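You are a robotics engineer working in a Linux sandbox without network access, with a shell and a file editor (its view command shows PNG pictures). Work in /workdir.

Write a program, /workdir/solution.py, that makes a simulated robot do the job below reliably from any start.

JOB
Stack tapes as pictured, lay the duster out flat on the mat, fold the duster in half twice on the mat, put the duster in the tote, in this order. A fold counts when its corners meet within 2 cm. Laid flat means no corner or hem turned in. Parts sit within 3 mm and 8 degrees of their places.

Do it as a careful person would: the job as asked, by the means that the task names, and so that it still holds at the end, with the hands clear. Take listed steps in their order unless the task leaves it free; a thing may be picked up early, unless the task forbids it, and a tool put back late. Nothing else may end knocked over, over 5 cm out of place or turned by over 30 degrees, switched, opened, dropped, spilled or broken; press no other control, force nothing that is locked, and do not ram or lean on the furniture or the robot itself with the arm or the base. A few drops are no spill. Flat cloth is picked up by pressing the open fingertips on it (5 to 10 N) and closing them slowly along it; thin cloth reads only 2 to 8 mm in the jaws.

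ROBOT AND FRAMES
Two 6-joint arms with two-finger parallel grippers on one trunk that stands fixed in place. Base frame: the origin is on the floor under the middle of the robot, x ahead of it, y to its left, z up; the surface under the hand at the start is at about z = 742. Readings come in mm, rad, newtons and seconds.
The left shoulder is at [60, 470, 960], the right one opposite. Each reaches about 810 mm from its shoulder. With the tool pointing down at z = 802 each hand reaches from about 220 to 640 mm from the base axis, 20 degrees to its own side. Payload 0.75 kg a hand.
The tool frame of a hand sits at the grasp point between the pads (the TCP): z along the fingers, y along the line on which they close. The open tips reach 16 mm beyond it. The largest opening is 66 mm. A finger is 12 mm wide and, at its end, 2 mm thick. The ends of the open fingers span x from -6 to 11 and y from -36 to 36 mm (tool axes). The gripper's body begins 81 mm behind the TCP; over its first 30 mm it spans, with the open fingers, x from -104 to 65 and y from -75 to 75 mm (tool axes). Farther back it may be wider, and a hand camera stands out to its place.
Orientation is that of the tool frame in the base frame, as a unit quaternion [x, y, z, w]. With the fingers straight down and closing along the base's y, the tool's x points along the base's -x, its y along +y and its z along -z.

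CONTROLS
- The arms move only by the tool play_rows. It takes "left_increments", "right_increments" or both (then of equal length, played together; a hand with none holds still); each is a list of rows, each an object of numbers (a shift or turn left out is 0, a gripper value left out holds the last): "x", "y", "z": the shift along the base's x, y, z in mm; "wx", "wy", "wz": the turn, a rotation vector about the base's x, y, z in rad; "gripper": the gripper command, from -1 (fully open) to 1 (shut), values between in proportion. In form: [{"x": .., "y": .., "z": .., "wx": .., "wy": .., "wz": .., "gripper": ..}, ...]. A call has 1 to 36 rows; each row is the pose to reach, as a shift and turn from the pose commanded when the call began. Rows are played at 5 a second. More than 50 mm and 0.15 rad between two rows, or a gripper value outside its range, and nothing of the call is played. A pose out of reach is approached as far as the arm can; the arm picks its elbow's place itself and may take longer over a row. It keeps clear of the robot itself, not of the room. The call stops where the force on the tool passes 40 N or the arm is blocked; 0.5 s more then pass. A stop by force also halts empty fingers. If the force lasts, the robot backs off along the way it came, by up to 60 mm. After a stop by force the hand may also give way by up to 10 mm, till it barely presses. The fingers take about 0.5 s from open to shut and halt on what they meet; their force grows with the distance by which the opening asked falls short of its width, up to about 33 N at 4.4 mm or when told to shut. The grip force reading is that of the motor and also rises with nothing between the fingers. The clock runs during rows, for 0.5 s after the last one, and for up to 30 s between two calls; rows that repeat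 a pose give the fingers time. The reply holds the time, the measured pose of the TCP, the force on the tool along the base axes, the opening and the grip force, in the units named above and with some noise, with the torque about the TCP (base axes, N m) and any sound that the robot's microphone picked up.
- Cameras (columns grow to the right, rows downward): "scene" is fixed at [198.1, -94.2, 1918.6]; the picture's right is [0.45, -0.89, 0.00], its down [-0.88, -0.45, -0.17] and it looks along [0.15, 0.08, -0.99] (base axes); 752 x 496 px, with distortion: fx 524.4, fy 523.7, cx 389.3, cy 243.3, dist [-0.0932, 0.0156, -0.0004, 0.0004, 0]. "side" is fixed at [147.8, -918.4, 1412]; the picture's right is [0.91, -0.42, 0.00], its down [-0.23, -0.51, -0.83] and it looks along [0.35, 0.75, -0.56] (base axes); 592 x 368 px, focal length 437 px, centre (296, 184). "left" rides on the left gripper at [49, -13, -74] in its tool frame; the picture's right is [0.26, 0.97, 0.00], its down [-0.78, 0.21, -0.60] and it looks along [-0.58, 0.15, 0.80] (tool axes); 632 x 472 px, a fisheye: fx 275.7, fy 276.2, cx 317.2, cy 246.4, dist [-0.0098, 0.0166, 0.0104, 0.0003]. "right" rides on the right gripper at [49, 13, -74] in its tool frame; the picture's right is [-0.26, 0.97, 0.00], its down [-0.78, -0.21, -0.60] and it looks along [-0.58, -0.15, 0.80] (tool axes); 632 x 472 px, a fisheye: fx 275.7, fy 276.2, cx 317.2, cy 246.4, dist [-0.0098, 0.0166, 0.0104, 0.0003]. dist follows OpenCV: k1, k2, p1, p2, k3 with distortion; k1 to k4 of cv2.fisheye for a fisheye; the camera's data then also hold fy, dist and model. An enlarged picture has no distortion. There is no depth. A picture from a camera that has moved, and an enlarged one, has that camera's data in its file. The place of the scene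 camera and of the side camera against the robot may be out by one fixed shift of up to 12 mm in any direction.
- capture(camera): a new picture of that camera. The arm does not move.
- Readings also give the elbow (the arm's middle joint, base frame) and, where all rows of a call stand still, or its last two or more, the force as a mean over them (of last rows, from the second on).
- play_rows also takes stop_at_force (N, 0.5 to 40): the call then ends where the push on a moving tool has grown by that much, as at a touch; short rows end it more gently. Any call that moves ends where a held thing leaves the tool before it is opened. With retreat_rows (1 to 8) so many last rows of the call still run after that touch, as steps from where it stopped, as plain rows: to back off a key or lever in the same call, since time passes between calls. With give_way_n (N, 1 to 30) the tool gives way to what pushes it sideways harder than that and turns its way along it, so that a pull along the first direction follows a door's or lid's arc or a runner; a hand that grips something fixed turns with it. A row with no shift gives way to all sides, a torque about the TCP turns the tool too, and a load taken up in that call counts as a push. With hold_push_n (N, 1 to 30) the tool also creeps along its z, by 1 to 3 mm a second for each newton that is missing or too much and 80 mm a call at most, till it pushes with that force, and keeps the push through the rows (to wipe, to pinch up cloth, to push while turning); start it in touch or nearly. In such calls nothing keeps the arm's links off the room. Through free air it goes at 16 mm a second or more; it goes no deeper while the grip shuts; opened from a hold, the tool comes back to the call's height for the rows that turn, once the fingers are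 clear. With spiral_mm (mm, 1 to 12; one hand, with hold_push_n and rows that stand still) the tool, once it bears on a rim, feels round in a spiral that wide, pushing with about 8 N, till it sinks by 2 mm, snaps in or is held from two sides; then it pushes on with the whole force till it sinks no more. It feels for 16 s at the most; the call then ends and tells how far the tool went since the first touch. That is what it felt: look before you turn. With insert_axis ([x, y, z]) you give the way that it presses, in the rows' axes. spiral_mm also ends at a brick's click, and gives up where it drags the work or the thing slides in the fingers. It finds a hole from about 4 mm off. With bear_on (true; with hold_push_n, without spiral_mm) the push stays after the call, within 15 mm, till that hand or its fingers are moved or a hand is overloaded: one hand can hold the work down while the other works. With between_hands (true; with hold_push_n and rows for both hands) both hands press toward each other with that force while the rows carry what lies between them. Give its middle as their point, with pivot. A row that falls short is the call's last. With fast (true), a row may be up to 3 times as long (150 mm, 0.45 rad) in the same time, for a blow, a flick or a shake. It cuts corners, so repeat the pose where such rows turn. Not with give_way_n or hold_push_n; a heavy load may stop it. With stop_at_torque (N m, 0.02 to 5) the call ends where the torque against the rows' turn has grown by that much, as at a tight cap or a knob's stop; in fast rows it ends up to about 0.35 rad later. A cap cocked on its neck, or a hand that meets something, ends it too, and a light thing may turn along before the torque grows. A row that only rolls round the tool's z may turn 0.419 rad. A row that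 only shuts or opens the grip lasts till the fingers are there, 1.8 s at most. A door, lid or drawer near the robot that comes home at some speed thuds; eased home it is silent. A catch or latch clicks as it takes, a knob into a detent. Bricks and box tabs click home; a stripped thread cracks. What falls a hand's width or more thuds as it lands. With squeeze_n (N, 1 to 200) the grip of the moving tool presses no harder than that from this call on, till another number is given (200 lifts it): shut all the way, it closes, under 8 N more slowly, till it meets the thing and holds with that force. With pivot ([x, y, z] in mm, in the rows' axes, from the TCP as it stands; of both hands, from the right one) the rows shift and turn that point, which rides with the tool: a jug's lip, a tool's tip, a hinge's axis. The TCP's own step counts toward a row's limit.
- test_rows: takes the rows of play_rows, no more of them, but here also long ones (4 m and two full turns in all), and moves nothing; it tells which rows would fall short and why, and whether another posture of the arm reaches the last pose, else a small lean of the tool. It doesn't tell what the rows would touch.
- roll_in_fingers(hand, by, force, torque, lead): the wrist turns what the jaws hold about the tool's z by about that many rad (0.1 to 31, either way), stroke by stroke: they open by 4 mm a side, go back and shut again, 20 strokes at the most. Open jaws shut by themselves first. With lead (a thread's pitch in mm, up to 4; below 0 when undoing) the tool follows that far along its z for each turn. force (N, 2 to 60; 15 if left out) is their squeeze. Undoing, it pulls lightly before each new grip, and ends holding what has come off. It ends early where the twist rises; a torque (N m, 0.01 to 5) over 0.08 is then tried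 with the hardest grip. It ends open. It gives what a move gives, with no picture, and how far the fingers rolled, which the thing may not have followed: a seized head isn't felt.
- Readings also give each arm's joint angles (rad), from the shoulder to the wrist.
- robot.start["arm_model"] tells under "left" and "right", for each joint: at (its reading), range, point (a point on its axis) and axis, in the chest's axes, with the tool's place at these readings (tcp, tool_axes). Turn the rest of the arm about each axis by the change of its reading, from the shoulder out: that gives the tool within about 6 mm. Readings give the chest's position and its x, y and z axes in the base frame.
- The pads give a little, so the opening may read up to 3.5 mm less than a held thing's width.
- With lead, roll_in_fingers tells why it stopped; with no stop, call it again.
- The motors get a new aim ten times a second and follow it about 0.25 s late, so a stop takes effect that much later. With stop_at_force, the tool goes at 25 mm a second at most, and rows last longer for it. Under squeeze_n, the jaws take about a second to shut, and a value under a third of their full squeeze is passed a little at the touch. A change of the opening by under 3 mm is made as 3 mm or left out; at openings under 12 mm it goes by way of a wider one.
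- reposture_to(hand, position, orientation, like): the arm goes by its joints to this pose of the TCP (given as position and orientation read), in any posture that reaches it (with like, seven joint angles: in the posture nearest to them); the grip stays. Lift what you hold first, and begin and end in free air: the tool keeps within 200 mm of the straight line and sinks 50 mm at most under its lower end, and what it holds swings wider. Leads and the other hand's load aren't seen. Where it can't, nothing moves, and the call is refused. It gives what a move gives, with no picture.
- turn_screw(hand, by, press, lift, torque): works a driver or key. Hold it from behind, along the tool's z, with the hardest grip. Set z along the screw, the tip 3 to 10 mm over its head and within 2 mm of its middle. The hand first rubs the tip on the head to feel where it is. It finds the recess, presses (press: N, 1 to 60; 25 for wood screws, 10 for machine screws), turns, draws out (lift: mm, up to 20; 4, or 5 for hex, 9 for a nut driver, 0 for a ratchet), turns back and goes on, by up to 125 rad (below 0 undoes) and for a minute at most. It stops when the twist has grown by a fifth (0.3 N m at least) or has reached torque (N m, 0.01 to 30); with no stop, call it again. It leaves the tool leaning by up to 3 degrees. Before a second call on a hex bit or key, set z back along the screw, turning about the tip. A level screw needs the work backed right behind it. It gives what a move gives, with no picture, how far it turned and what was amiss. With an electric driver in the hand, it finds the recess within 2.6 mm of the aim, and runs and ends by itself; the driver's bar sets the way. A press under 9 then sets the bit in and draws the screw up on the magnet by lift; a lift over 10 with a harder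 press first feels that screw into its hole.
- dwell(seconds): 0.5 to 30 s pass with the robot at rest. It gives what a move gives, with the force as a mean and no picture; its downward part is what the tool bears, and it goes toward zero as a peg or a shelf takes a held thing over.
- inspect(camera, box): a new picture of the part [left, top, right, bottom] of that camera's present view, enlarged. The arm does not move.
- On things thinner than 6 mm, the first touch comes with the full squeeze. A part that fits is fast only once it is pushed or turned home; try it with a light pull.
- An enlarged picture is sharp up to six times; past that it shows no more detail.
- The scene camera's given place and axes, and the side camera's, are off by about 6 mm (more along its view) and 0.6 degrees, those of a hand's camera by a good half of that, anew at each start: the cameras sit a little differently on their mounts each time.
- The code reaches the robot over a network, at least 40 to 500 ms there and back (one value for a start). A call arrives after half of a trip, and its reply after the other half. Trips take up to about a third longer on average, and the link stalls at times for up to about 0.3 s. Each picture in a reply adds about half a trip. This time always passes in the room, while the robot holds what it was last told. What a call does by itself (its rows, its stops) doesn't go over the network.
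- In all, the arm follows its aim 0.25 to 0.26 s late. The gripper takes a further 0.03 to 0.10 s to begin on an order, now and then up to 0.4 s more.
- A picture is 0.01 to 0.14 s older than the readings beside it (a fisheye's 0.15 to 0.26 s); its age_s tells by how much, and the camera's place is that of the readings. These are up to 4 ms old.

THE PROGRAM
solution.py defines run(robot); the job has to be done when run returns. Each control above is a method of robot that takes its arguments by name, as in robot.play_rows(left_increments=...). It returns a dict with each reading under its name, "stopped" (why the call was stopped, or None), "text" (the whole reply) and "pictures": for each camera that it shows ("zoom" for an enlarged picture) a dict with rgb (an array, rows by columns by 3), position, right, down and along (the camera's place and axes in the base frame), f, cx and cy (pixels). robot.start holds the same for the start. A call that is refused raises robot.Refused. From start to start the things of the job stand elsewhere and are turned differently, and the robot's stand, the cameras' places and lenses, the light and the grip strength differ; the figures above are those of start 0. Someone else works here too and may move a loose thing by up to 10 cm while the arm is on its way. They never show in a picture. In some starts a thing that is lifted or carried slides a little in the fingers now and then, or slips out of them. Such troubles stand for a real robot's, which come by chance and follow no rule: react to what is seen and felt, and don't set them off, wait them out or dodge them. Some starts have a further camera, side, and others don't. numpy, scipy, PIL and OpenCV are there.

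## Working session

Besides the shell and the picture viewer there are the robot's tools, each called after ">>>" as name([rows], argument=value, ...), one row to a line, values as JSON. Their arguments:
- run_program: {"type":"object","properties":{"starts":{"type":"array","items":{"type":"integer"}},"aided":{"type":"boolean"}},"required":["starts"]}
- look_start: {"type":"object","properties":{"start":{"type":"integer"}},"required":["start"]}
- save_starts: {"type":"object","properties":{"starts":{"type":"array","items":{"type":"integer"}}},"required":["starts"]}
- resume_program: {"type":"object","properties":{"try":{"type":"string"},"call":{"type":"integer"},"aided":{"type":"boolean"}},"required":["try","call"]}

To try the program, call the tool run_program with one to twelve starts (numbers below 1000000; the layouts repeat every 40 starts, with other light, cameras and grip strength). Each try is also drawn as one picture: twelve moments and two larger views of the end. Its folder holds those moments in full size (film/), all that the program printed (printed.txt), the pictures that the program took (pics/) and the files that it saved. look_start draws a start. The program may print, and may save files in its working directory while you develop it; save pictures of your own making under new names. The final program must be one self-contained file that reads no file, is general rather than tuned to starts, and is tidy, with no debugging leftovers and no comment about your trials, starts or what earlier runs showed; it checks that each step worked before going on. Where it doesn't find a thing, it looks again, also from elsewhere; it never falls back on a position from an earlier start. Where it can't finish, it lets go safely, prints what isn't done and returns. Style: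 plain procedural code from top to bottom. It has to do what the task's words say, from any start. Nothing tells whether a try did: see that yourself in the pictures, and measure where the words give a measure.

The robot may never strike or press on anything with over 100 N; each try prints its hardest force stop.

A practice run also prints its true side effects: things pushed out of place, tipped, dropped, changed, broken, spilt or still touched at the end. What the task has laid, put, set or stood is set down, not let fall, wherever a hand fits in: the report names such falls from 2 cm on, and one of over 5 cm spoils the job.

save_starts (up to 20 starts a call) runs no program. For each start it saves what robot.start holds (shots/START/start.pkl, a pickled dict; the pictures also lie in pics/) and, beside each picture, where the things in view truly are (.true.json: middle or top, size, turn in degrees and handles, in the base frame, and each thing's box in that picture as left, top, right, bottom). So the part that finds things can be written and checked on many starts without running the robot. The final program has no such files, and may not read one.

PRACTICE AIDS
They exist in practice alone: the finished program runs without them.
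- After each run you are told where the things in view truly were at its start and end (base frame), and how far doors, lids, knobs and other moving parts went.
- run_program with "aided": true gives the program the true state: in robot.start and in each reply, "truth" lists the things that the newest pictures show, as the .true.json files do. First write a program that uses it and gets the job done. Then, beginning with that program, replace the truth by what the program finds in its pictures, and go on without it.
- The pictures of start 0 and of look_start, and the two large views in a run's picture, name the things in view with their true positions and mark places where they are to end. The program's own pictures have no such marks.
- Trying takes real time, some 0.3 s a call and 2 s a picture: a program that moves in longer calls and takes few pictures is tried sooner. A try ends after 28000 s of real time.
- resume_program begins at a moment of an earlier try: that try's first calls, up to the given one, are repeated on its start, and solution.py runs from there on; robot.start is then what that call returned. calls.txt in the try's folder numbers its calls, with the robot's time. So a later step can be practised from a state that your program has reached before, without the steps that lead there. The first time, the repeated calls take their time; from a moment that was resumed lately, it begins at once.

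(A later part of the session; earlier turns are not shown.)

```bash
cd /workdir && ls && wc -l src/*.py full.py && cat full.py
```

```text
__pycache__
an1.py
an2.py
an3.py
an4.py
an5.py
an6.py
chk.py
e2.py
exp.py
full.py
lib0.py
mk.sh
mont.py
pics
r.sh
runs
s.sh
seq.sh
shots
solution.py
src
src_046
src_061
start0
t1.py
t2.py
t3.py
t4.py
t5.py
t6.py
tmp
v.py
viewc.py
vis0.py
vp.py
   41 src/a_head.py
  173 src/b_geom.py
  215 src/c_arm.py
  186 src/d_calib.py
   95 src/dev.py
  350 src/e_tapes.py
  178 src/f_cloth.py
  256 src/g_grip.py
  205 src/h_spread.py
  248 src/i_fold.py
   23 full.py
 1970 total
@guarded
def run(robot):
    DEV['rng'] = rng = np.random.default_rng(int(abs(robot.start['left_position'][0]) * 10)); DEV['patpics'] = False
    begin(robot); calibrate(); cal_report()
    for level in range(4): stack_tape(level)
    DEV['steps'] = 26
    while time.time() - DEV['t0'] < 1900:
        o = lay_flat(); note_weave(o); tc('FLAT')
        below = fold_once(o)
        if not below: continue
        yaw = hem_yaw(below); state['rotations'] = {h: hem_rotation(h, yaw) for h in HANDS}
        o, misses = line_up(below, {h: yaw + SIDE[h] * 0.75 * np.pi for h in HANDS}, 'near', MAT_Z + 5)
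        ok = is_folded(o, DUSTER_SIDE); note('F1 ok', ok); tc('F1'); pairs()
        if not ok: continue
        DEV['sweep'], DEV['roll'] = int(rng.choice([44, 52])), float(rng.choice([0.08, 0.15])); note('SWEEP', DEV['sweep'], DEV['roll'])
        below = fold_again(o)
        if below is False: continue
        state['rotations'] = {'left': tool(-np.pi / 2)}
        o, misses = line_up({'left': below}, {'left': state['mat'][1] + np.pi / 4}, 'far', MAT_Z + 9)
        ok = is_folded(o, DUSTER_SIDE / 2); note('F2 ok', ok); tc('F2')
        if not ok: continue
        see_tote(); note('tote', put_in_tote(o)); o = see_duster()[1]; is_folded(o, DUSTER_SIDE / 2); top_corner(o, np.pi / 4, 'far', MAT_Z + 11); tc('END')
        if time.time() - DEV['t0'] < 1900: take_from_tote(o)
```

```bash
cd /workdir && cat src/a_head.py src/b_geom.py src/c_arm.py
```

```text
"""Stack four tape rolls on the tote's peg, spread the duster, fold it twice and put it in the tote.

Lengths are mm, angles rad. A pose is a pair (position, rotation matrix). The mat is the common
reference: the scene camera and both arms are calibrated against its edges, and all places below
are in that frame unless they are called "read" (as the motors report them).
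"""
import cv2
import numpy as np
from scipy.ndimage import gaussian_filter1d, map_coordinates
from scipy.optimize import least_squares, minimize
from scipy.spatial.transform import Rotation

HANDS = ("left", "right")
OTHER = {"left": "right", "right": "left"}
SIDE = {"left": 1.0, "right": -1.0}
UP = np.array([0.0, 0.0, 1.0])

TABLE_Z, MAT_Z = 740.0, 742.0
MAT_HALF = np.array([180.0, 190.0])
TOTE_HALF, TOTE_FLOOR_Z, TOTE_RIM_Z = np.array([160.0, 115.0]), 744.0, 765.0
PEG_OFFSET, PEG_TOP_Z, PEG_TOP_RADIUS = 116.0, 824.0, 11.3
TAPE_ORDER = ("black", "red", "green", "yellow")        # from the bottom up, as the leaflet pictures it
TAPE_RADIUS, TAPE_HEIGHT, CORE_RADIUS = 29.0, 19.0, 17.6
DUSTER_SIDE, TWILL_PITCH = 316.0, 13.7  # the pitch of the weave's diagonal ribs is taken along a hem
UPPER_ARM, FOREARM, WRIST_TO_TCP = 305.9, 300.0, 199.7
OPENING = 66.0
BODY_FRONT_X, BODY_TOP_Z = 175.0, 835.0
GRIPPER_HULL = np.array([(x, side * y, z) for side in (-1, 1) for x, y, z in
                         ((65, 78, -81), (-20, 78, -81), (-109, 35, -81), (75, 20, -70), (10, 55, -55), (60, 60, -150))])
GRIP_SPAN, GRIP_MARGIN = 36.0, 8.0      # the opening for cloth, and how far outside its edge the outer finger lands
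INSET = 30                              # a hem is held this far from its corner, which a grip would leave curled
TAB = 15.0                              # how far a held edge falls beyond the fingers when they let go
TIP = np.array([5.0, 0.0, 16.0])        # midway between the fingertips, in the tool frame

state = {}


class Unfinished(Exception):
    """A step cannot be completed."""


# ---------------------------------------------------------------- geometry

def unit(v):
    v = np.asarray(v, float)
    return v / np.maximum(np.linalg.norm(v, axis=-1, keepdims=True), 1e-9)


def norm(v):
    return np.linalg.norm(v, axis=-1)


def turn(rotvec):
    return cv2.Rodrigues(np.asarray(rotvec, float))[0]


def turn_between(start, end):
    return Rotation.from_matrix(end @ start.T).as_rotvec()


def wrap(angle, period=2 * np.pi):
    return (angle + period / 2) % period - period / 2


def bearing(v):
    return np.arctan2(v[1], v[0])


def heading(yaw):
    return np.array([np.cos(yaw), np.sin(yaw)])


def across(v):
    """The plane vector turned a quarter turn to the left."""
    return np.array([-v[1], v[0]])


def at(xy, z):
    return np.array([xy[0], xy[1], z], float)


def tool(yaw, lean=0.0, toward=None):
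    """Fingers pointing down and closing across the bearing yaw, then leaned toward a bearing (yaw if none)."""
    upright = np.column_stack([at(-heading(yaw), 0), at(across(heading(yaw)), 0), -UP])
    return turn(at(-lean * across(heading(yaw if toward is None else toward)), 0)) @ upright


def tilt_of(rotation):
    """The rotation vector by which a tool leans from pointing straight down."""
    axis = np.cross(-UP, rotation[:, 2])
    return unit(axis) * np.arctan2(norm(axis), -rotation[2, 2])


def yaw_of(rotation):
    """The yaw of a tool rotation once its lean is taken out."""
    return bearing(-(turn(-tilt_of(rotation)) @ rotation)[:2, 0])


def tip_pose(point, rotation):
    """The tool pose that has its fingertips at point."""
    return np.asarray(point, float) - rotation @ TIP, rotation


def line(start, end, count):
    return list(np.linspace(start, end, count + 1)[1:])


def blend(start, end, share):
    return (start[0] + share * (end[0] - start[0]),
            turn(share * turn_between(start[1], end[1])) @ start[1])


# ---------------------------------------------------------------- cameras

def given_pose(pic):
    u, _, v = np.linalg.svd(np.column_stack([pic["right"], pic["down"], pic["along"]]))
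    return np.array(pic["position"], float), u @ v


def project(pic, points, pose=None):
    """Pixels at which points appear."""
    place, axes = pose or pic["pose"]
    x, y, z = ((np.atleast_2d(points) - place) @ axes).T
    if pic.get("model") == "fisheye":
        radius = np.maximum(np.hypot(x, y), 1e-9)
        angle = np.arctan2(radius, z)
        scale = angle * np.polyval(np.r_[pic["dist"][::-1], 1], angle ** 2) / radius
        x, y = x * scale, y * scale
    else:
        x, y = x / np.maximum(z, 1), y / np.maximum(z, 1)
        if "dist" in pic:
            k1, k2, p1, p2, k3 = pic["dist"]
            r2 = np.minimum(x * x + y * y, 2.0)
            scale = 1 + r2 * (k1 + r2 * (k2 + r2 * k3))
            x, y = (x * scale + 2 * p1 * x * y + p2 * (r2 + 2 * x * x),
                    y * scale + 2 * p2 * x * y + p1 * (r2 + 2 * y * y))
    return np.column_stack([pic["f"] * x + pic["cx"], pic.get("fy", pic["f"]) * y + pic["cy"]])


def sample(image, pixels):
    """Values of a one-channel image at pixels (..., 2); NaN outside it."""
    return map_coordinates(image, [pixels[..., 1], pixels[..., 0]], order=1, cval=np.nan)


def smooth(image, sigma):
    return cv2.GaussianBlur(image.astype(np.float32), (0, 0), sigma)


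def plan_view(pic, middle, half, z, step):
    """The picture redrawn on the level z: rows run along x, columns along y, step mm a pixel.

    Returns the colours (negative where the picture ends) and the place of pixel (0, 0)."""
    half = np.broadcast_to(half, 2)
    origin = np.asarray(middle, float)[:2] - half
    x, y = np.meshgrid(*[origin[i] + step * np.arange(int(2 * half[i] / step) + 1) for i in (0, 1)], indexing="ij")
    pixels = project(pic, np.column_stack([x.ravel(), y.ravel(), np.full(x.size, z)]))
    pixels = pixels.reshape(*x.shape, 2).astype(np.float32)
    colours = cv2.remap(pic["rgb"].astype(np.float32), pixels, None, cv2.INTER_LINEAR, borderValue=(-1, -1, -1))
    return colours, origin


def edge_normals(pic, points, tangents, outward, pose):
    """Pixels of points on an edge and the picture's unit normals there, pointing outward."""
    pixels = project(pic, points, pose)
    along = unit(project(pic, points + 0.1 * tangents, pose) - pixels)
    normals = np.column_stack([along[:, 1], -along[:, 0]])
    sense = np.sign(((project(pic, points + 0.1 * outward, pose) - pixels) * normals).sum(1))
    return pixels, normals * sense[:, None]


def strongest_steps(pixels, normals, width, strength):
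    """Where, within width pixels along each normal, strength(lines of pixels) peaks, and how high."""
    offsets = np.arange(-width - 3, width + 3.01, 0.5)
    score = np.nan_to_num(strength(pixels[:, None] + offsets[None, :, None] * normals[:, None]))
    best = np.clip(score.argmax(1), 1, score.shape[1] - 2)
    before, peak, after = (score[np.arange(len(best)), best + i] for i in (-1, 0, 1))
    shift = np.clip(0.5 * (before - after) / np.minimum(before - 2 * peak + after, -1e-6), -1, 1)
    return pixels + (offsets[6:-6][best] + 0.5 * shift)[:, None] * normals, peak


def rise(values):
    """The growth over one pixel along the lines that strongest_steps samples."""
    return values[:, 7:-5] - values[:, 5:-7]


def edge_misfit(pic, edge, pose):
    points, pixels, normals = edge
    return ((project(pic, points, pose) - pixels) * normals).sum(1)


def look(camera):
    """A new picture, with the camera's calibrated pose under "pose"."""
    pic = dict(state["robot"].capture(camera=camera)["pictures"][camera])
    if camera in HANDS:
        pic["given"], pic["read"] = given_pose(pic), read_pose(camera)
        pic["joints"] = joint_axes(camera, pic["read"])
        pic["pose"] = hand_camera_pose(pic, state["errors"][camera])
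    else:
        pic["pose"] = state.get("scene_pose") or given_pose(pic)
    return pic


def look_closely(middle, radius):
    """An enlarged scene picture of all that lies within radius of the point middle."""
    scene = state["scene"]
    ring = [middle + at(radius * heading(a), 0) for a in np.linspace(0, 2 * np.pi, 16)]
    pixels = project(scene, np.array(ring))
    size = scene["rgb"].shape[1::-1]
    box = np.r_[np.clip(pixels.min(0), 0, size), np.clip(pixels.max(0), 0, size)]
    pic = dict(state["robot"].inspect(camera="scene", box=[int(v) for v in box])["pictures"]["zoom"])
    pic["pose"] = state["scene_pose"]
    return pic


# ---------------------------------------------------------------- the arms

def read_pose(hand):
    reading = state["reading"]
    return (np.array(reading[hand + "_position"], float),
            Rotation.from_quat(reading[hand + "_orientation"]).as_matrix())


def grip_width(hand):
    return state["reading"][hand + "_grip_width"]


def upper_arm_angles(hand, pose):
    """Wrist place from the shoulder and the upper arm's angle over the level, elbow up."""
    wrist = pose[0] - WRIST_TO_TCP * pose[1][:, 2] - state["shoulder"][hand]
    span = norm(wrist)
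    bend = np.arccos(np.clip((UPPER_ARM ** 2 + span ** 2 - FOREARM ** 2) / (2 * UPPER_ARM * span), -1, 1))
    return wrist, np.arcsin(wrist[2] / span) + bend


def joint_axes(hand, pose):
    """A point on each joint's axis and the axis, from the shoulder out."""
    shoulder = state["shoulder"][hand]
    wrist, slope = upper_arm_angles(hand, pose)
    out = unit(wrist[:2])
    level = at(across(out), 0)
    elbow = UPPER_ARM * at(np.cos(slope) * out, np.sin(slope))
    forearm = unit(wrist - elbow)
    pitch = unit(np.cross(forearm, pose[1][:, 2]) + 0.01 * level)
    return [(shoulder, UP), (shoulder, level), (shoulder + elbow, level), (shoulder + wrist, forearm),
            (shoulder + wrist, pitch * np.sign(pitch @ level)), (shoulder + wrist, pose[1][:, 2])]


def arm_error(joints, errors):
    """The rigid move (rotation, shift) from where the hand is read to where it is.

    errors: six joint offsets, the turn and shift of the arm's foot, the shift and turn of the camera."""
    rotation, shift = np.eye(3), np.zeros(3)
    turns = [(point, axis * angle) for (point, axis), angle in zip(joints, errors[:6])]
    for point, rotvec in turns[::-1] + [(joints[0][0], errors[6:9])]:
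        step = turn(rotvec)
        rotation, shift = step @ rotation, step @ (shift - point) + point
    return rotation, shift + errors[9:12]


def mounted(pose, errors):
    return pose[0] + pose[1] @ errors[12:15], pose[1] @ turn(errors[15:18])


def hand_camera_pose(pic, errors):
    rotation, shift = arm_error(pic["joints"], errors)
    place, axes = mounted(pic["given"], errors)
    return rotation @ place + shift, rotation @ axes


def where(hand):
    """The hand's true pose."""
    pose = read_pose(hand)
    rotation, shift = arm_error(joint_axes(hand, pose), state["errors"][hand])
    return rotation @ pose[0] + shift, rotation @ pose[1]


def tip(hand):
    place, rotation = where(hand)
    return place + rotation @ TIP


def as_read(hand, pose):
    """What the motors read when the hand is truly at pose."""
    guess = pose
    for _ in range(2):
        rotation, shift = arm_error(joint_axes(hand, guess), state["errors"][hand])
        guess = rotation.T @ (pose[0] - shift), rotation.T @ pose[1]
    return guess


def in_reach(hand, pose, spare=0.0):
    wrist, slope = upper_arm_angles(hand, as_read(hand, pose))
    return 170 < norm(wrist[:2]) and norm(wrist) < 588 - spare and slope > 0.19


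def outward(hand, point):
    """The bearing of point from the hand's shoulder."""
    return bearing(np.asarray(point)[:2] - state["shoulder"][hand][:2])


def least_lean(hand, point, yaw, toward=None, most=0.8, spare=0.0):
    """The smallest lean with which the fingertips reach point, or None."""
    for lean in np.arange(0, most + 0.01, 0.04):
        if in_reach(hand, tip_pose(point, tool(yaw, lean, toward)), spare):
            return lean
    return None


def leaning(hand, point, rotation):
    """The pose with the fingertips at point in this rotation, leaned outward as far as it takes to reach."""
    axis = at(-across(heading(outward(hand, point))), 0)
    for lean in np.arange(0, 1.3, 0.04):
        pose = tip_pose(point, turn(lean * axis) @ rotation)
        if in_reach(hand, pose, 4):
            break
    return pose


def reaching(hand, point, yaw=None, lean=0.0):
    """The pose with the fingertips at point that leans outward by lean, or by as much more as it takes."""
    toward = outward(hand, point)
    return leaning(hand, point, tool(toward if yaw is None else yaw, lean, toward))


# ---------------------------------------------------------------- moving

def grip_value(width):
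    return float(np.clip(1 - 2 * width / OPENING, -1, 1))


def play(paths, widths=None, **options):
    """Play the paths (hand: one true pose a row). widths: hand: opening, one for all rows or one a row."""
    count = len(next(iter(paths.values())))
    rows = []
    for index in range(count):
        last = rows[-1][1] if rows else state["aim"]
        poses = {hand: as_read(hand, path[index]) for hand, path in paths.items()}
        parts = 1 + int(max(max(norm(poses[hand][0] - last[hand][0]) / 49, norm(turn_between(last[hand][1], poses[hand][1])) / 0.147)
                            for hand in paths))
        rows += [(index, {hand: blend(last[hand], poses[hand], (part + 1) / parts) for hand in paths}) for part in range(parts)]
    for first in range(0, len(rows), 36):
        arguments = {hand + "_increments": [] for hand in paths}
        for index, poses in rows[first:first + 36]:
            for hand, pose in poses.items():
                place, rotation = state["aim"][hand]
                row = dict(zip(("x", "y", "z", "wx", "wy", "wz"), np.r_[pose[0] - place, turn_between(rotation, pose[1])].tolist()))
                if widths and hand in widths:
                    row["gripper"] = grip_value(np.broadcast_to(widths[hand], count)[index])
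                arguments[hand + "_increments"].append(row)
        state["reading"] = state["robot"].play_rows(**arguments, **options)
        stopped = state["reading"]["stopped"] or "out of reach" in state["reading"]["text"]
        for hand in paths:
            state["aim"][hand] = read_pose(hand) if stopped or "hold_push_n" in options else poses[hand]
        if stopped:
            return False
    return True


def aimed(hand):
    """The true pose that the hand was last sent to."""
    pose = state["aim"][hand]
    rotation, shift = arm_error(joint_axes(hand, pose), state["errors"][hand])
    return rotation @ pose[0] + shift, rotation @ pose[1]


def move(routes, step=35.0, rest=0, widths=None, **options):
    """Take the hands through their poses (hand: list of poses) together, step mm a row at most.

    The wrist turns the way that keeps it off its end stops."""
    def spelled_out(hand, pose):
        ahead = outward(hand, pose[0])
        return np.r_[pose[0], tilt_of(pose[1]), ahead + wrap(yaw_of(pose[1]) - ahead)]

    paths = {hand: [spelled_out(hand, aimed(hand))] for hand in routes}
    for leg in range(max(len(route) for route in routes.values())):
        ends = {hand: spelled_out(hand, route[min(leg, len(route) - 1)]) for hand, route in routes.items()}
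        ways = [ends[hand] - paths[hand][-1] for hand in routes]
        count = int(max(max(norm(way[:3]) / step, norm(way[3:]) / 0.12) for way in ways)) + 1
        for hand in routes:
            paths[hand] += line(paths[hand][-1], ends[hand], count)
    return play({hand: [(row[:3], turn(row[3:6]) @ tool(row[6])) for row in path[1:] + path[-1:] * rest]
                 for hand, path in paths.items()}, widths, **options)


def trust_reading(hand, share=1.0):
    """Take the hand's present lag behind its command as lasting, so that the next move makes up for it."""
    state["aim"][hand] = blend(state["aim"][hand], read_pose(hand), share)


def settle(poses, tolerance=1.5, height_tolerance=4.0, tries=4):
    """Correct the hands (hand: pose) until friction leaves them close to these poses."""
    for _ in range(tries):
        off = {hand: where(hand)[0] - pose[0] for hand, pose in poses.items()}
        late = [hand for hand in poses if norm(off[hand][:2]) > tolerance or abs(off[hand][2]) > height_tolerance]
        if not late:
            break
        for hand in late:
            trust_reading(hand)
        move({hand: [poses[hand]] for hand in late}, rest=1)


def set_grip(widths, rows=2, **options):
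    return play({hand: [aimed(hand)] * rows for hand in widths}, widths, **options)


def raised(pose, height):
    return pose[0] + height * UP, pose[1]


def parked(hand):
    """A pose beside the work, out of the scene camera's way."""
    return np.array([300.0, 540.0 * SIDE[hand] - 40, 1000.0]), tool(0.0)


def park(hands=HANDS):
    routes = {}
    for hand in hands:
        place, rotation = aimed(hand)
        if norm(place - parked(hand)[0]) > 40:
            over = place + rotation @ TIP
            clear = reaching(hand, at(over, max(over[2], 890)), yaw_of(rotation))
            routes[hand] = [clear, parked(hand)]
    close = norm(tip("left") - tip("right")) < 420
    for group in [[hand] for hand in sorted(routes, key=lambda hand: tip(hand)[0])] if close else [list(routes)] * bool(routes):
        move({hand: routes[hand] for hand in group}, step=45, widths={hand: OPENING for hand in group})
        for hand in group:
            trust_reading(hand, 0.7)
```

```bash
cd /workdir && cat src/f_cloth.py src/g_grip.py
```

```text
# ---------------------------------------------------------------- seeing the duster

def yellowness(colours):
    red, green, blue = np.moveaxis(colours, -1, 0)
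    return (np.minimum(red, 1.15 * green) - blue) / (np.maximum(red, green) + 20) * (green > 0.5 * red)


def cloth_outline(pic, middle, half, z=MAT_Z + 2, least_area=6000):
    """The outline of the largest yellow patch, anticlockwise with a point every mm, or None."""
    colours, origin = plan_view(pic, middle, half, z, 1.0)
    mask = (smooth(yellowness(colours), 0.8) > 0.3).astype(np.uint8)
    mask = cv2.morphologyEx(mask, cv2.MORPH_OPEN, np.ones((3, 3), np.uint8))
    contours = cv2.findContours(mask, cv2.RETR_EXTERNAL, cv2.CHAIN_APPROX_NONE)[0]
    if not contours or max(map(cv2.contourArea, contours)) < least_area:
        return None
    points = max(contours, key=cv2.contourArea)[:, 0, ::-1] + origin
    if cv2.contourArea(points.astype(np.float32), True) < 0:
        points = points[::-1]
    points = gaussian_filter1d(points, 1.2, axis=0, mode="wrap")
    closed = np.vstack([points, points[:1]])
    run = np.r_[0, np.cumsum(norm(np.diff(closed, axis=0)))]
    return np.column_stack([np.interp(np.arange(0, run[-1], 1.0), run, closed[:, i]) for i in (0, 1)])


def see_duster(idle=HANDS):
    """Take the idle hands out of the view; a close picture of the duster and its outline."""
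    park(idle)
    for camera in ("scene", "scene", "left", "right"):
        rough = cloth_outline(look(camera), on_mat(0, 60), (280, 600))
        if rough is None:
            continue
        middle = (rough.min(0) + rough.max(0)) / 2
        radius = norm(rough - middle).max() + 25
        pic = look_closely(at(middle, MAT_Z), radius)
        outline = cloth_outline(pic, middle, radius)
        if outline is not None:
            log_cloth(pic, outline)  # DEV
            return pic, outline
    raise Unfinished("the duster was not found")


def openness(outline):
    """The share of the whole duster's area that the outline holds."""
    return cv2.contourArea(outline.astype(np.float32)) / DUSTER_SIDE ** 2


def angles_along(outline, span):
    """The inner angle at each point of the outline, between the points span mm before and after it."""
    before, after = np.roll(outline, span, 0) - outline, np.roll(outline, -span, 0) - outline
    return (bearing(before.T) - bearing(after.T)) % (2 * np.pi)


def hem_likeness(pic, outline):
    """How much each point of the outline looks like a bare hem, from 0 to 1.

    Unlike most folds a hem runs straight, has no shading along its rim and cuts the twill at 45 degrees."""
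    inward = across(unit(np.roll(outline, -6, 0) - np.roll(outline, 6, 0)).T).T
    places = outline[:, None] + np.arange(2, 21)[:, None] * inward[:, None]
    pixels = project(pic, np.insert(places.reshape(-1, 2), 2, MAT_Z + 2, axis=1)).reshape(places.shape)
    strip = np.log(np.nan_to_num(sample(pic["rgb"][..., :2].sum(2, dtype=float), pixels)) + 5)
    shading = np.ptp(gaussian_filter1d(strip[:, :9], 6, axis=0, mode="wrap"), axis=1)
    ripple = (smooth(strip, 1) - smooth(strip, 3))[:, 1:]
    ripple /= np.sqrt(smooth(ripple ** 2, 4) + 0.005 ** 2)
    run, depth = np.indices(ripple.shape)
    waves = [np.exp(2j * np.pi * (run + slope * depth) / TWILL_PITCH) for slope in (-1, 1)]
    twill = np.max([abs(gaussian_filter1d((ripple * wave).mean(1), 13, mode="wrap")) for wave in waves], axis=0)
    bend = angles_along(outline, 10) - np.pi
    return gaussian_filter1d(np.exp(-(shading / 0.065) ** 2 - (bend / 0.35) ** 2) * np.minimum(twill / 0.16, 1), 5, mode="wrap")


def stretch(outline, first, last):
    """The part of the outline from one index to another."""
    return np.roll(outline, -first, 0)[:(last - first) % len(outline) + 1]


def bulge(points):
    """How far points stray from the line between the first and the last."""
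    return abs((points - points[0]) @ across(unit(points[-1] - points[0]))).max()


def fit_box(outline):
    """The corners, anticlockwise, where the four main sides of a roughly oblong outline meet."""
    corners = cv2.boxPoints(cv2.minAreaRect(outline.astype(np.float32))).astype(float)
    corners = corners if cv2.contourArea(corners.astype(np.float32), True) > 0 else corners[::-1]
    for _ in range(2):
        ends = [norm(outline - corner).argmin() for corner in corners]
        lines = []
        for first, last in zip(ends, np.roll(ends, -1)):
            side = stretch(outline, first, last)
            side = side[len(side) // 7:len(side) - len(side) // 7]
            if len(side) < 20:
                return corners
            lines.append(cv2.fitLine(side.astype(np.float32), cv2.DIST_HUBER, 0, 0.01, 0.01).reshape(2, 2))
        for k in range(4):
            (way, point), (next_way, next_point) = lines[k - 1], lines[k]
            if abs(across(next_way) @ way) > 0.5:
                corners[k] = point + way * (across(next_way) @ (next_point - point)) / (across(next_way) @ way)
    return corners


def depths_in(outline, corners):
    """How deep each point of the outline lies within the polygon with these corners."""
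    return np.array([cv2.pointPolygonTest(corners.astype(np.float32), (float(x), float(y)), True) for x, y in outline])


def box_misfit(outline, corners):
    """How far the outline stays from each corner, and how far it strays from the sides."""
    return np.array([norm(outline - corner).min() for corner in corners]), abs(depths_in(outline, corners)).max()


def from_mat(points):
    """Places in the mat's own axes."""
    middle, yaw = state["mat"]
    return (np.asarray(points)[..., :2] - middle) @ np.array([heading(yaw), across(heading(yaw))]).T


def sides_of(corners):
    return norm(np.roll(corners, -1, 0) - corners)


def overhang(points):
    """How far points lie outside the mat."""
    return (abs(from_mat(points)) - MAT_HALF).max()


def lies_flat(outline, tolerance):
    """Whether the outline is the whole square on the mat, with every corner out."""
    corners = fit_box(outline)
    gaps, stray = box_misfit(outline, corners)
    note('flat? open %.3f' % openness(outline), 'sides', sides_of(corners), 'gaps', gaps, 'stray %.1f' % stray, 'at', from_mat(corners).round().tolist())  # DEV
    return (openness(outline) > 0.98 - tolerance / 600 and sides_of(corners).min() > DUSTER_SIDE - 4 - 0.6 * tolerance
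            and max(*gaps, stray) < tolerance and overhang(corners) < 8)


def weave_at(pic, corner, axes, reach, z):
    """The cloth's fine speckle round a corner, a pixel a mm along two axes from -reach to 50 + reach."""
    steps = np.arange(-reach, 50 + reach, 0.5)
    places = corner + steps[:, None, None] * axes[0] + steps[None, :, None] * axes[1]
    pixels = project(pic, np.insert(places.reshape(-1, 2), 2, z, axis=1)).reshape(places.shape).astype(np.float32)
    colours = cv2.remap(pic["rgb"].astype(np.float32), pixels, None, cv2.INTER_LINEAR)
    shade = smooth(np.log(colours[..., :2].sum(2) + 5), 1.0)[::2, ::2]
    cloth = cv2.erode((yellowness(colours)[::2, ::2] > 0.3).astype(np.float32), np.ones((5, 5), np.uint8))
    return np.clip(shade - smooth(shade * cloth, 2.2) / np.maximum(smooth(cloth, 2.2), 1e-3), -0.03, 0.03) * cloth


def inward_axes(corners, index):
    """The directions of the two sides that leave a box's corner, at right angles."""
    first = unit(unit(corners[(index + 1) % 4] - corners[index]) - across(unit(corners[index - 1] - corners[index])))
    return np.array([first, across(first)])


def note_weave(outline):
    """Note the speckle at the flat duster's corners, by which they are known when they lie on other layers."""
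    corners = fit_box(outline)
    weaves = [weave_at(look_closely(at(corners[i] + 25 * inward_axes(corners, i).sum(0), MAT_Z), 65), corners[i], inward_axes(corners, i), 0, MAT_Z + 2)
              for i in np.argsort(from_mat(corners)[:, 0])]
    state["weave"] = dict(near=weaves[:2], far=weaves[2:])


def top_corner(outline, towards, hem, z):
    """Where the top layer has a corner of the flat duster's near or far hem, at the outline's corner that lies towards a bearing; or None."""
    corners, reach = fit_box(outline), 36
    index = np.argmax(corners @ heading(towards))
    corner, axes = corners[index], inward_axes(corners, index)
    pic = look_closely(at(corner + 25 * axes.sum(0), MAT_Z), 75)
    best = (0.0,)
    for angle in np.radians(np.arange(-15, 16, 3)):
        turned = axes @ np.array([heading(angle), across(heading(angle))])
        view = weave_at(pic, corner, turned, reach, z)
        for weave in state["weave"][hem] + [weave.T for weave in state["weave"][hem]]:
            score = cv2.matchTemplate(view[10:, 10:], np.ascontiguousarray(weave[10:, 10:]), cv2.TM_CCORR_NORMED)
            if score.max() > best[0]:
                best = score.max(), corner + (np.array(np.unravel_index(score.argmax(), score.shape)) - reach) @ turned
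                r, c = np.unravel_index(score.argmax(), score.shape); fine = cv2.matchTemplate(view[r:r + 28, c:c + 28], np.ascontiguousarray(weave[4:24, 4:24]), cv2.TM_CCORR_NORMED).max()  # DEV
    keep_pic('p_top', pic, corner=corner, axes=axes, weave=state['weave'], hem=hem); note('top corner', hem, 'score %.2f fine %.2f' % (best[0], fine), from_mat(best[1]), 'box', from_mat(corner))  # DEV
    return best[1] if best[0] > 0.33 else None


# ---------------------------------------------------------------- taking hold of the duster

def clear_of_body(pose):
    """Whether the gripper keeps clear of the plate on which the arms stand."""
    points = pose[0] + GRIPPER_HULL @ pose[1].T
    return not ((points[:, 0] < BODY_FRONT_X + 18) & (points[:, 2] < BODY_TOP_Z + 12)).any()


def parting_lean(span):
    """How far two hands lean toward each other so that their bodies keep apart with the fingertips span apart."""
    return np.interp(span, (120, 240), (0.55, 0))


def keep_apart(left, right):
    """Whether the grippers at these poses leave a gap between them."""
    axis = at(unit((left[0] - right[0])[:2]), 0)
    return ((left[0] + GRIPPER_HULL @ left[1].T) @ axis).min() > ((right[0] + GRIPPER_HULL @ right[1].T) @ axis).max() + 8


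def nearest():
    """The least x on the mat at which a hem can be taken, clear of the robot's body and of the mat's rim."""
    return max(-154, BODY_FRONT_X + 105 - state["mat"][0][0])


def spot_at(outline, index, freedom=0.8):
    """A place just inside the outline, the bearing that leads inward there, and how far a grip may turn from it."""
    point, before, after = (outline[(index + step) % len(outline)] for step in (0, -28, 28))
    inward = across(unit(unit(after - point) + unit(point - before)))
    return point + (17 if freedom > 0.6 else 10) * inward, bearing(inward), freedom


def plan_grip(hand, outline, spot, inside=GRIP_SPAN / 2 - GRIP_MARGIN, least=0.0):
    """The best way for the hand to take the cloth at a spot: (cost, place, rotation, inward direction), or None.

    The place lies inside mm within the edge, and the hand leans by least or more."""
    anchor, middle, freedom = spot
    polygon, options = outline.astype(np.float32), []
    for angle in middle + np.linspace(-freedom, freedom, 9):
        way = heading(angle)
        depth = next((d for d in range(40) if cv2.pointPolygonTest(polygon, tuple(anchor - d * way), False) < 0), 40)
        place = anchor + (inside - depth) * way
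        yaw = outward(hand, place) + wrap(angle + np.pi / 2 - outward(hand, place), np.pi)
        lean = least_lean(hand, at(place, MAT_Z), yaw, most=0.72, spare=12)
        lean = lean if lean is None else max(lean, least)
        on_table = from_mat(place)[0] > -MAT_HALF[0] - 5
        if lean is not None and on_table and clear_of_body(tip_pose(at(place, MAT_Z), turn(at(-0.08 * across(way), 0)) @ tool(yaw, lean))):
            options.append((lean + 0.4 * abs(angle - middle), place, tool(yaw, lean), way))
    return min(options, key=lambda option: option[0]) if options else None


def holds_cloth(hands):
    return all(1.0 < grip_width(hand) < 20 for hand in hands)


def roll_of(hand):
    """The slope of the line between the two fingertips."""
    return np.arcsin(where(hand)[1][2, 1])


def press(rolls, push, rows=3):
    """Press the fingertips on the cloth at these slopes; returns each hand's slope and height."""
    paths = {}
    for hand, roll in rolls.items():
        place, rotation = aimed(hand)
        axis = unit(np.cross(rotation[:, 1], UP))
        paths[hand] = [tip_pose(place + rotation @ TIP, turn(np.clip(roll - roll_of(hand), -0.14, 0.14) * axis) @ rotation)] * rows
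    play(paths, hold_push_n=push, insert_axis=[0, 0, -1])
    return {hand: np.array([roll_of(hand), tip(hand)[2]]) for hand in rolls}


def bed_fingers(hands, push=7.0):
    """Rock the pressing hands to find the slope at which they sink lowest, where both fingertips bear."""
    rolls = {hand: 0.0 for hand in hands}
    press(rolls, push, 7)
    for _ in range(2):
        up, down = (press({hand: rolls[hand] + rock for hand in hands}, push) for rock in (0.065, -0.065))
        shifts = {hand: (up[hand][0] + down[hand][0]) / 2 - (up[hand][1] - down[hand][1]) / grip_width(hand) - rolls[hand] for hand in hands}
        rolls = {hand: rolls[hand] + np.clip(shifts[hand], -0.07, 0.07) for hand in hands}
        note('bed', {h: (np.degrees([up[h][0], down[h][0], rolls[h]]).round(1).tolist(), round(float(up[h][1]), 2), round(float(down[h][1]), 2)) for h in hands})  # DEV
        if max(map(abs, shifts.values())) < 0.04:
            break
    for _ in range(3):
        press(rolls, push)
        if max(abs(roll_of(hand) - rolls[hand]) for hand in hands) < 0.01:
            break


def hover(grips, opening):
    """Bring the fingertips over their places (hand: (xy, rotation))."""
    routes = {}
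    for hand, (xy, rotation) in grips.items():
        above = at(xy - 90 * rotation[:2, 2], MAT_Z + 150)
        routes[hand] = [leaning(hand, above, rotation), leaning(hand, at(xy, MAT_Z + 60), rotation)]
    return move(routes, rest=1, widths={hand: opening for hand in grips})


def touch_down(grips):
    """Lower the fingertips onto their places (hand: (xy, rotation)) and bed them; tells whether they got there."""
    for height in (32, 15, 1):
        for hand in grips:
            trust_reading(hand)
        if not move({hand: [tip_pose(at(xy, MAT_Z + height), rotation)] for hand, (xy, rotation) in grips.items()}, step=12):
            return False
    for hand in grips: show(hand, 'near %s' % (tip(hand) - at(grips[hand][0], MAT_Z)))  # DEV
    bed_fingers(grips)
    return True


def shut_and_lift(hands):
    """Shut the fingers and raise the hands clear; tells whether every hand has the cloth."""
    set_grip({hand: 0.0 for hand in hands}, 1)
    move({hand: [leaning(hand, aimed(hand)[0] + aimed(hand)[1] @ TIP + 45 * UP, aimed(hand)[1])] for hand in hands}, step=12, rest=1)
    for hand in hands:
        trust_reading(hand)
        show(hand, 'lifted')  # DEV
    return holds_cloth(hands)


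def pinch_up(hands):
    """Close the pressing fingers slowly, which gathers the top layer, and lift."""
    openings = np.linspace(GRIP_SPAN - 4, 12, 5)
    for first in range(0, 5, 2):
        if play({hand: [aimed(hand)] * (5 - first) for hand in hands}, {hand: openings[first:] for hand in hands}):
            break
    for hand in hands: show(hand, 'pinched')  # DEV
    return shut_and_lift(hands)


def outer_finger(hand, way):
    """The tip of the finger that lies against the direction way."""
    closing = where(hand)[1][:, 1]
    return tip(hand) - np.sign(closing[:2] @ way) * grip_width(hand) / 2 * closing


def scissor(ways, steps):
    """Press with each hand's finger that lies against its direction, through steps (that finger's travel, opening, roll)."""
    starts = {hand: (outer_finger(hand, way), where(hand)[1]) for hand, way in ways.items()}
    trace = {hand: [] for hand in ways}  # DEV
    for travel, opening, roll in steps:
        paths = {}
        for hand, way in ways.items():
            start, rotation = starts[hand]
            rolled = turn(at(-roll * across(way), 0)) @ rotation
            finger = at(start[:2] + travel * way, outer_finger(hand, way)[2])
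            paths[hand] = [tip_pose(finger + np.sign(rolled[:2, 1] @ way) * opening / 2 * rolled[:, 1], rolled)] * 3
        play(paths, {hand: opening for hand in ways}, hold_push_n=4, insert_axis=[0, 0, -1])
        for hand, way in ways.items(): d = outer_finger(hand, way) - starts[hand][0]; trace[hand].append('%.0f/%.1f' % (d[:2] @ way, d[2]))  # DEV
    note('swept', trace)  # DEV


def sweep_up(inward, span):
    """While one finger pins the cloth, the other sweeps up every layer of its edge (hand: direction into the cloth); then lift."""
    scissor(inward, line((0, span, 0), (span - 8, 12, DEV.get('roll', 0.15)), 6))
    return shut_and_lift(inward)


def take(plans, sweep=None):
    """Carry out planned grips (hand: plan), by a pinch or by a sweep that wide; tells whether every hand has the cloth."""
    grips = {hand: plan[1:3] for hand, plan in plans.items()}
    note('take', {h: (from_mat(p[1]).round().tolist(), round(float(np.degrees(bearing(p[3])))), round(float(norm(tilt_of(p[2]))), 2)) for h, p in plans.items()}, sweep)  # DEV
    held = (hover(grips, sweep or GRIP_SPAN) and touch_down(grips)
            and (sweep_up({hand: plan[3] for hand, plan in plans.items()}, sweep) if sweep else pinch_up(plans)))
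    state["missed"] = [] if held else state["missed"] + [plan[1] for plan in plans.values()]
    return held


def shifted(hand, by, height):
    """The hand's pose with the fingertips moved by a plane vector and set to a height over the mat."""
    place, rotation = aimed(hand)
    return tip_pose(at((place + rotation @ TIP)[:2] + by, MAT_Z + height), rotation)


def slide(goals):
    """Draw the top layer along under the pressing fingertips until they are at goals (hand: xy)."""
    for _ in range(4):
        rest = {hand: goal - tip(hand)[:2] for hand, goal in goals.items()}
        longest = max(map(norm, rest.values()))
        if longest < 2:
            break
        shares = np.minimum(np.arange(1, longest / 6 + 2) * 6 / longest, 1)
        if not play({hand: [shifted(hand, share * rest[hand], tip(hand)[2] - MAT_Z) for share in shares] for hand in goals},
                    hold_push_n=DEV.get('push', 3), insert_axis=[0, 0, -1]):
            break


def pat(grips, draws, goals):
    """Flatten the cloth at places (hand: (xy, rotation)) with shut fingers, then draw these spots to goals.

    The fingertips come down aslant and go on by draws (hand: plane vector), so that a curled edge trails behind them."""
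    for height, lead in ((50, 7), (24, 7), (13, 7), (2, 0)):
        over = {hand: (xy - lead * unit(draws[hand]), rotation) for hand, (xy, rotation) in grips.items()}
        if not (hover(over, 0) if height == 50 else move({hand: [tip_pose(at(xy, MAT_Z + height), rotation)] for hand, (xy, rotation) in over.items()}, 8)):
            return
        for hand in grips:
            trust_reading(hand, height > 20)
    play({hand: [aimed(hand)] * 3 for hand in grips}, hold_push_n=DEV.get('push', 3), insert_axis=[0, 0, -1])
    landed = {hand: tip(hand)[:2] - grips[hand][0] for hand in grips}
    z0 = {hand: round(tip(hand)[2] - MAT_Z, 1) for hand in grips}  # DEV
    slide({hand: grips[hand][0] + landed[hand] + draws[hand] for hand in grips})
    z1 = {hand: round(tip(hand)[2] - MAT_Z, 1) for hand in grips}  # DEV
    for hand in grips: snap(hand, 'pat', (190, 110, 450, 310)) if DEV.get('patpics') else 0  # DEV
    slide({hand: goals[hand] + landed[hand] for hand in grips})
    for hand in grips: note('patted', hand, 'landed', landed[hand], 'miss', tip(hand)[:2] - goals[hand] - landed[hand], 'z', z0[hand], z1[hand], round(tip(hand)[2] - MAT_Z, 1))  # DEV
    move({hand: [shifted(hand, 0, 50)] for hand in grips}, 15)


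def hand_yaw(hand):
    """The hand's yaw, counted from its arm's bearing so that it tells how far the wrist is wound."""
    place, rotation = aimed(hand)
    return outward(hand, place) + wrap(yaw_of(rotation) - outward(hand, place))


def carry(routes, yaws, step=25.0, rest=0):
    """Take the fingertips through points (hand: list), turning the hands evenly to yaws; tells whether they still hold."""
    poses = {}
    for hand, points in routes.items():
        start = hand_yaw(hand)
        poses[hand] = []
        for index, point in enumerate(points):
            twist = np.clip(start + (index + 1) / len(points) * (yaws[hand] - start) - outward(hand, point), -2.6, 2.6)
            gap = (routes.get(OTHER[hand], points)[index] - point)[:2]
            rotation = tool(outward(hand, point) + twist, parting_lean(norm(gap)) * (len(routes) > 1), bearing(gap))
            poses[hand].append(leaning(hand, point, rotation))
    move(poses, step, rest)
    return holds_cloth(routes)


def release(hands=HANDS):
    """Open the fingers slowly and draw the hands back, up and apart."""
    openings = np.linspace(14, 30, 3)
    play({hand: [aimed(hand)] * len(openings) for hand in hands}, {hand: openings for hand in hands})
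    routes = {}
    for hand in hands:
        place, rotation = aimed(hand)
        point = place + rotation @ TIP
        away = 45 * unit((point - tip(OTHER[hand]))[:2]) * (len(hands) > 1)
        routes[hand] = [leaning(hand, point + 60 * UP, rotation), leaning(hand, point + at(away - 70 * rotation[:2, 2], 130), rotation)]
    move(routes, 20)


def give_up(hands=HANDS):
    """Set down whatever the hands still hold and let go of it."""
    note('GIVE UP', {h: grip_width(h) for h in hands})  # DEV
    holding = [hand for hand in hands if 0.3 < grip_width(hand) < 20 and tip(hand)[2] > MAT_Z + 15]
    empty = [hand for hand in hands if hand not in holding]
    if empty:
        release(empty)
    if holding:
        park(empty)
        middle = np.mean([tip(hand) for hand in holding], axis=0)
        shift = at((on_mat(nearest() + 80, 0)[0], 0) - middle[:2], 0) * (middle[2] > MAT_Z + 100)
        carry({hand: [tip(hand) + shift, at(tip(hand) + shift, MAT_Z + 18)] for hand in holding}, {hand: hand_yaw(hand) for hand in holding})
        release(holding)
    return False
```

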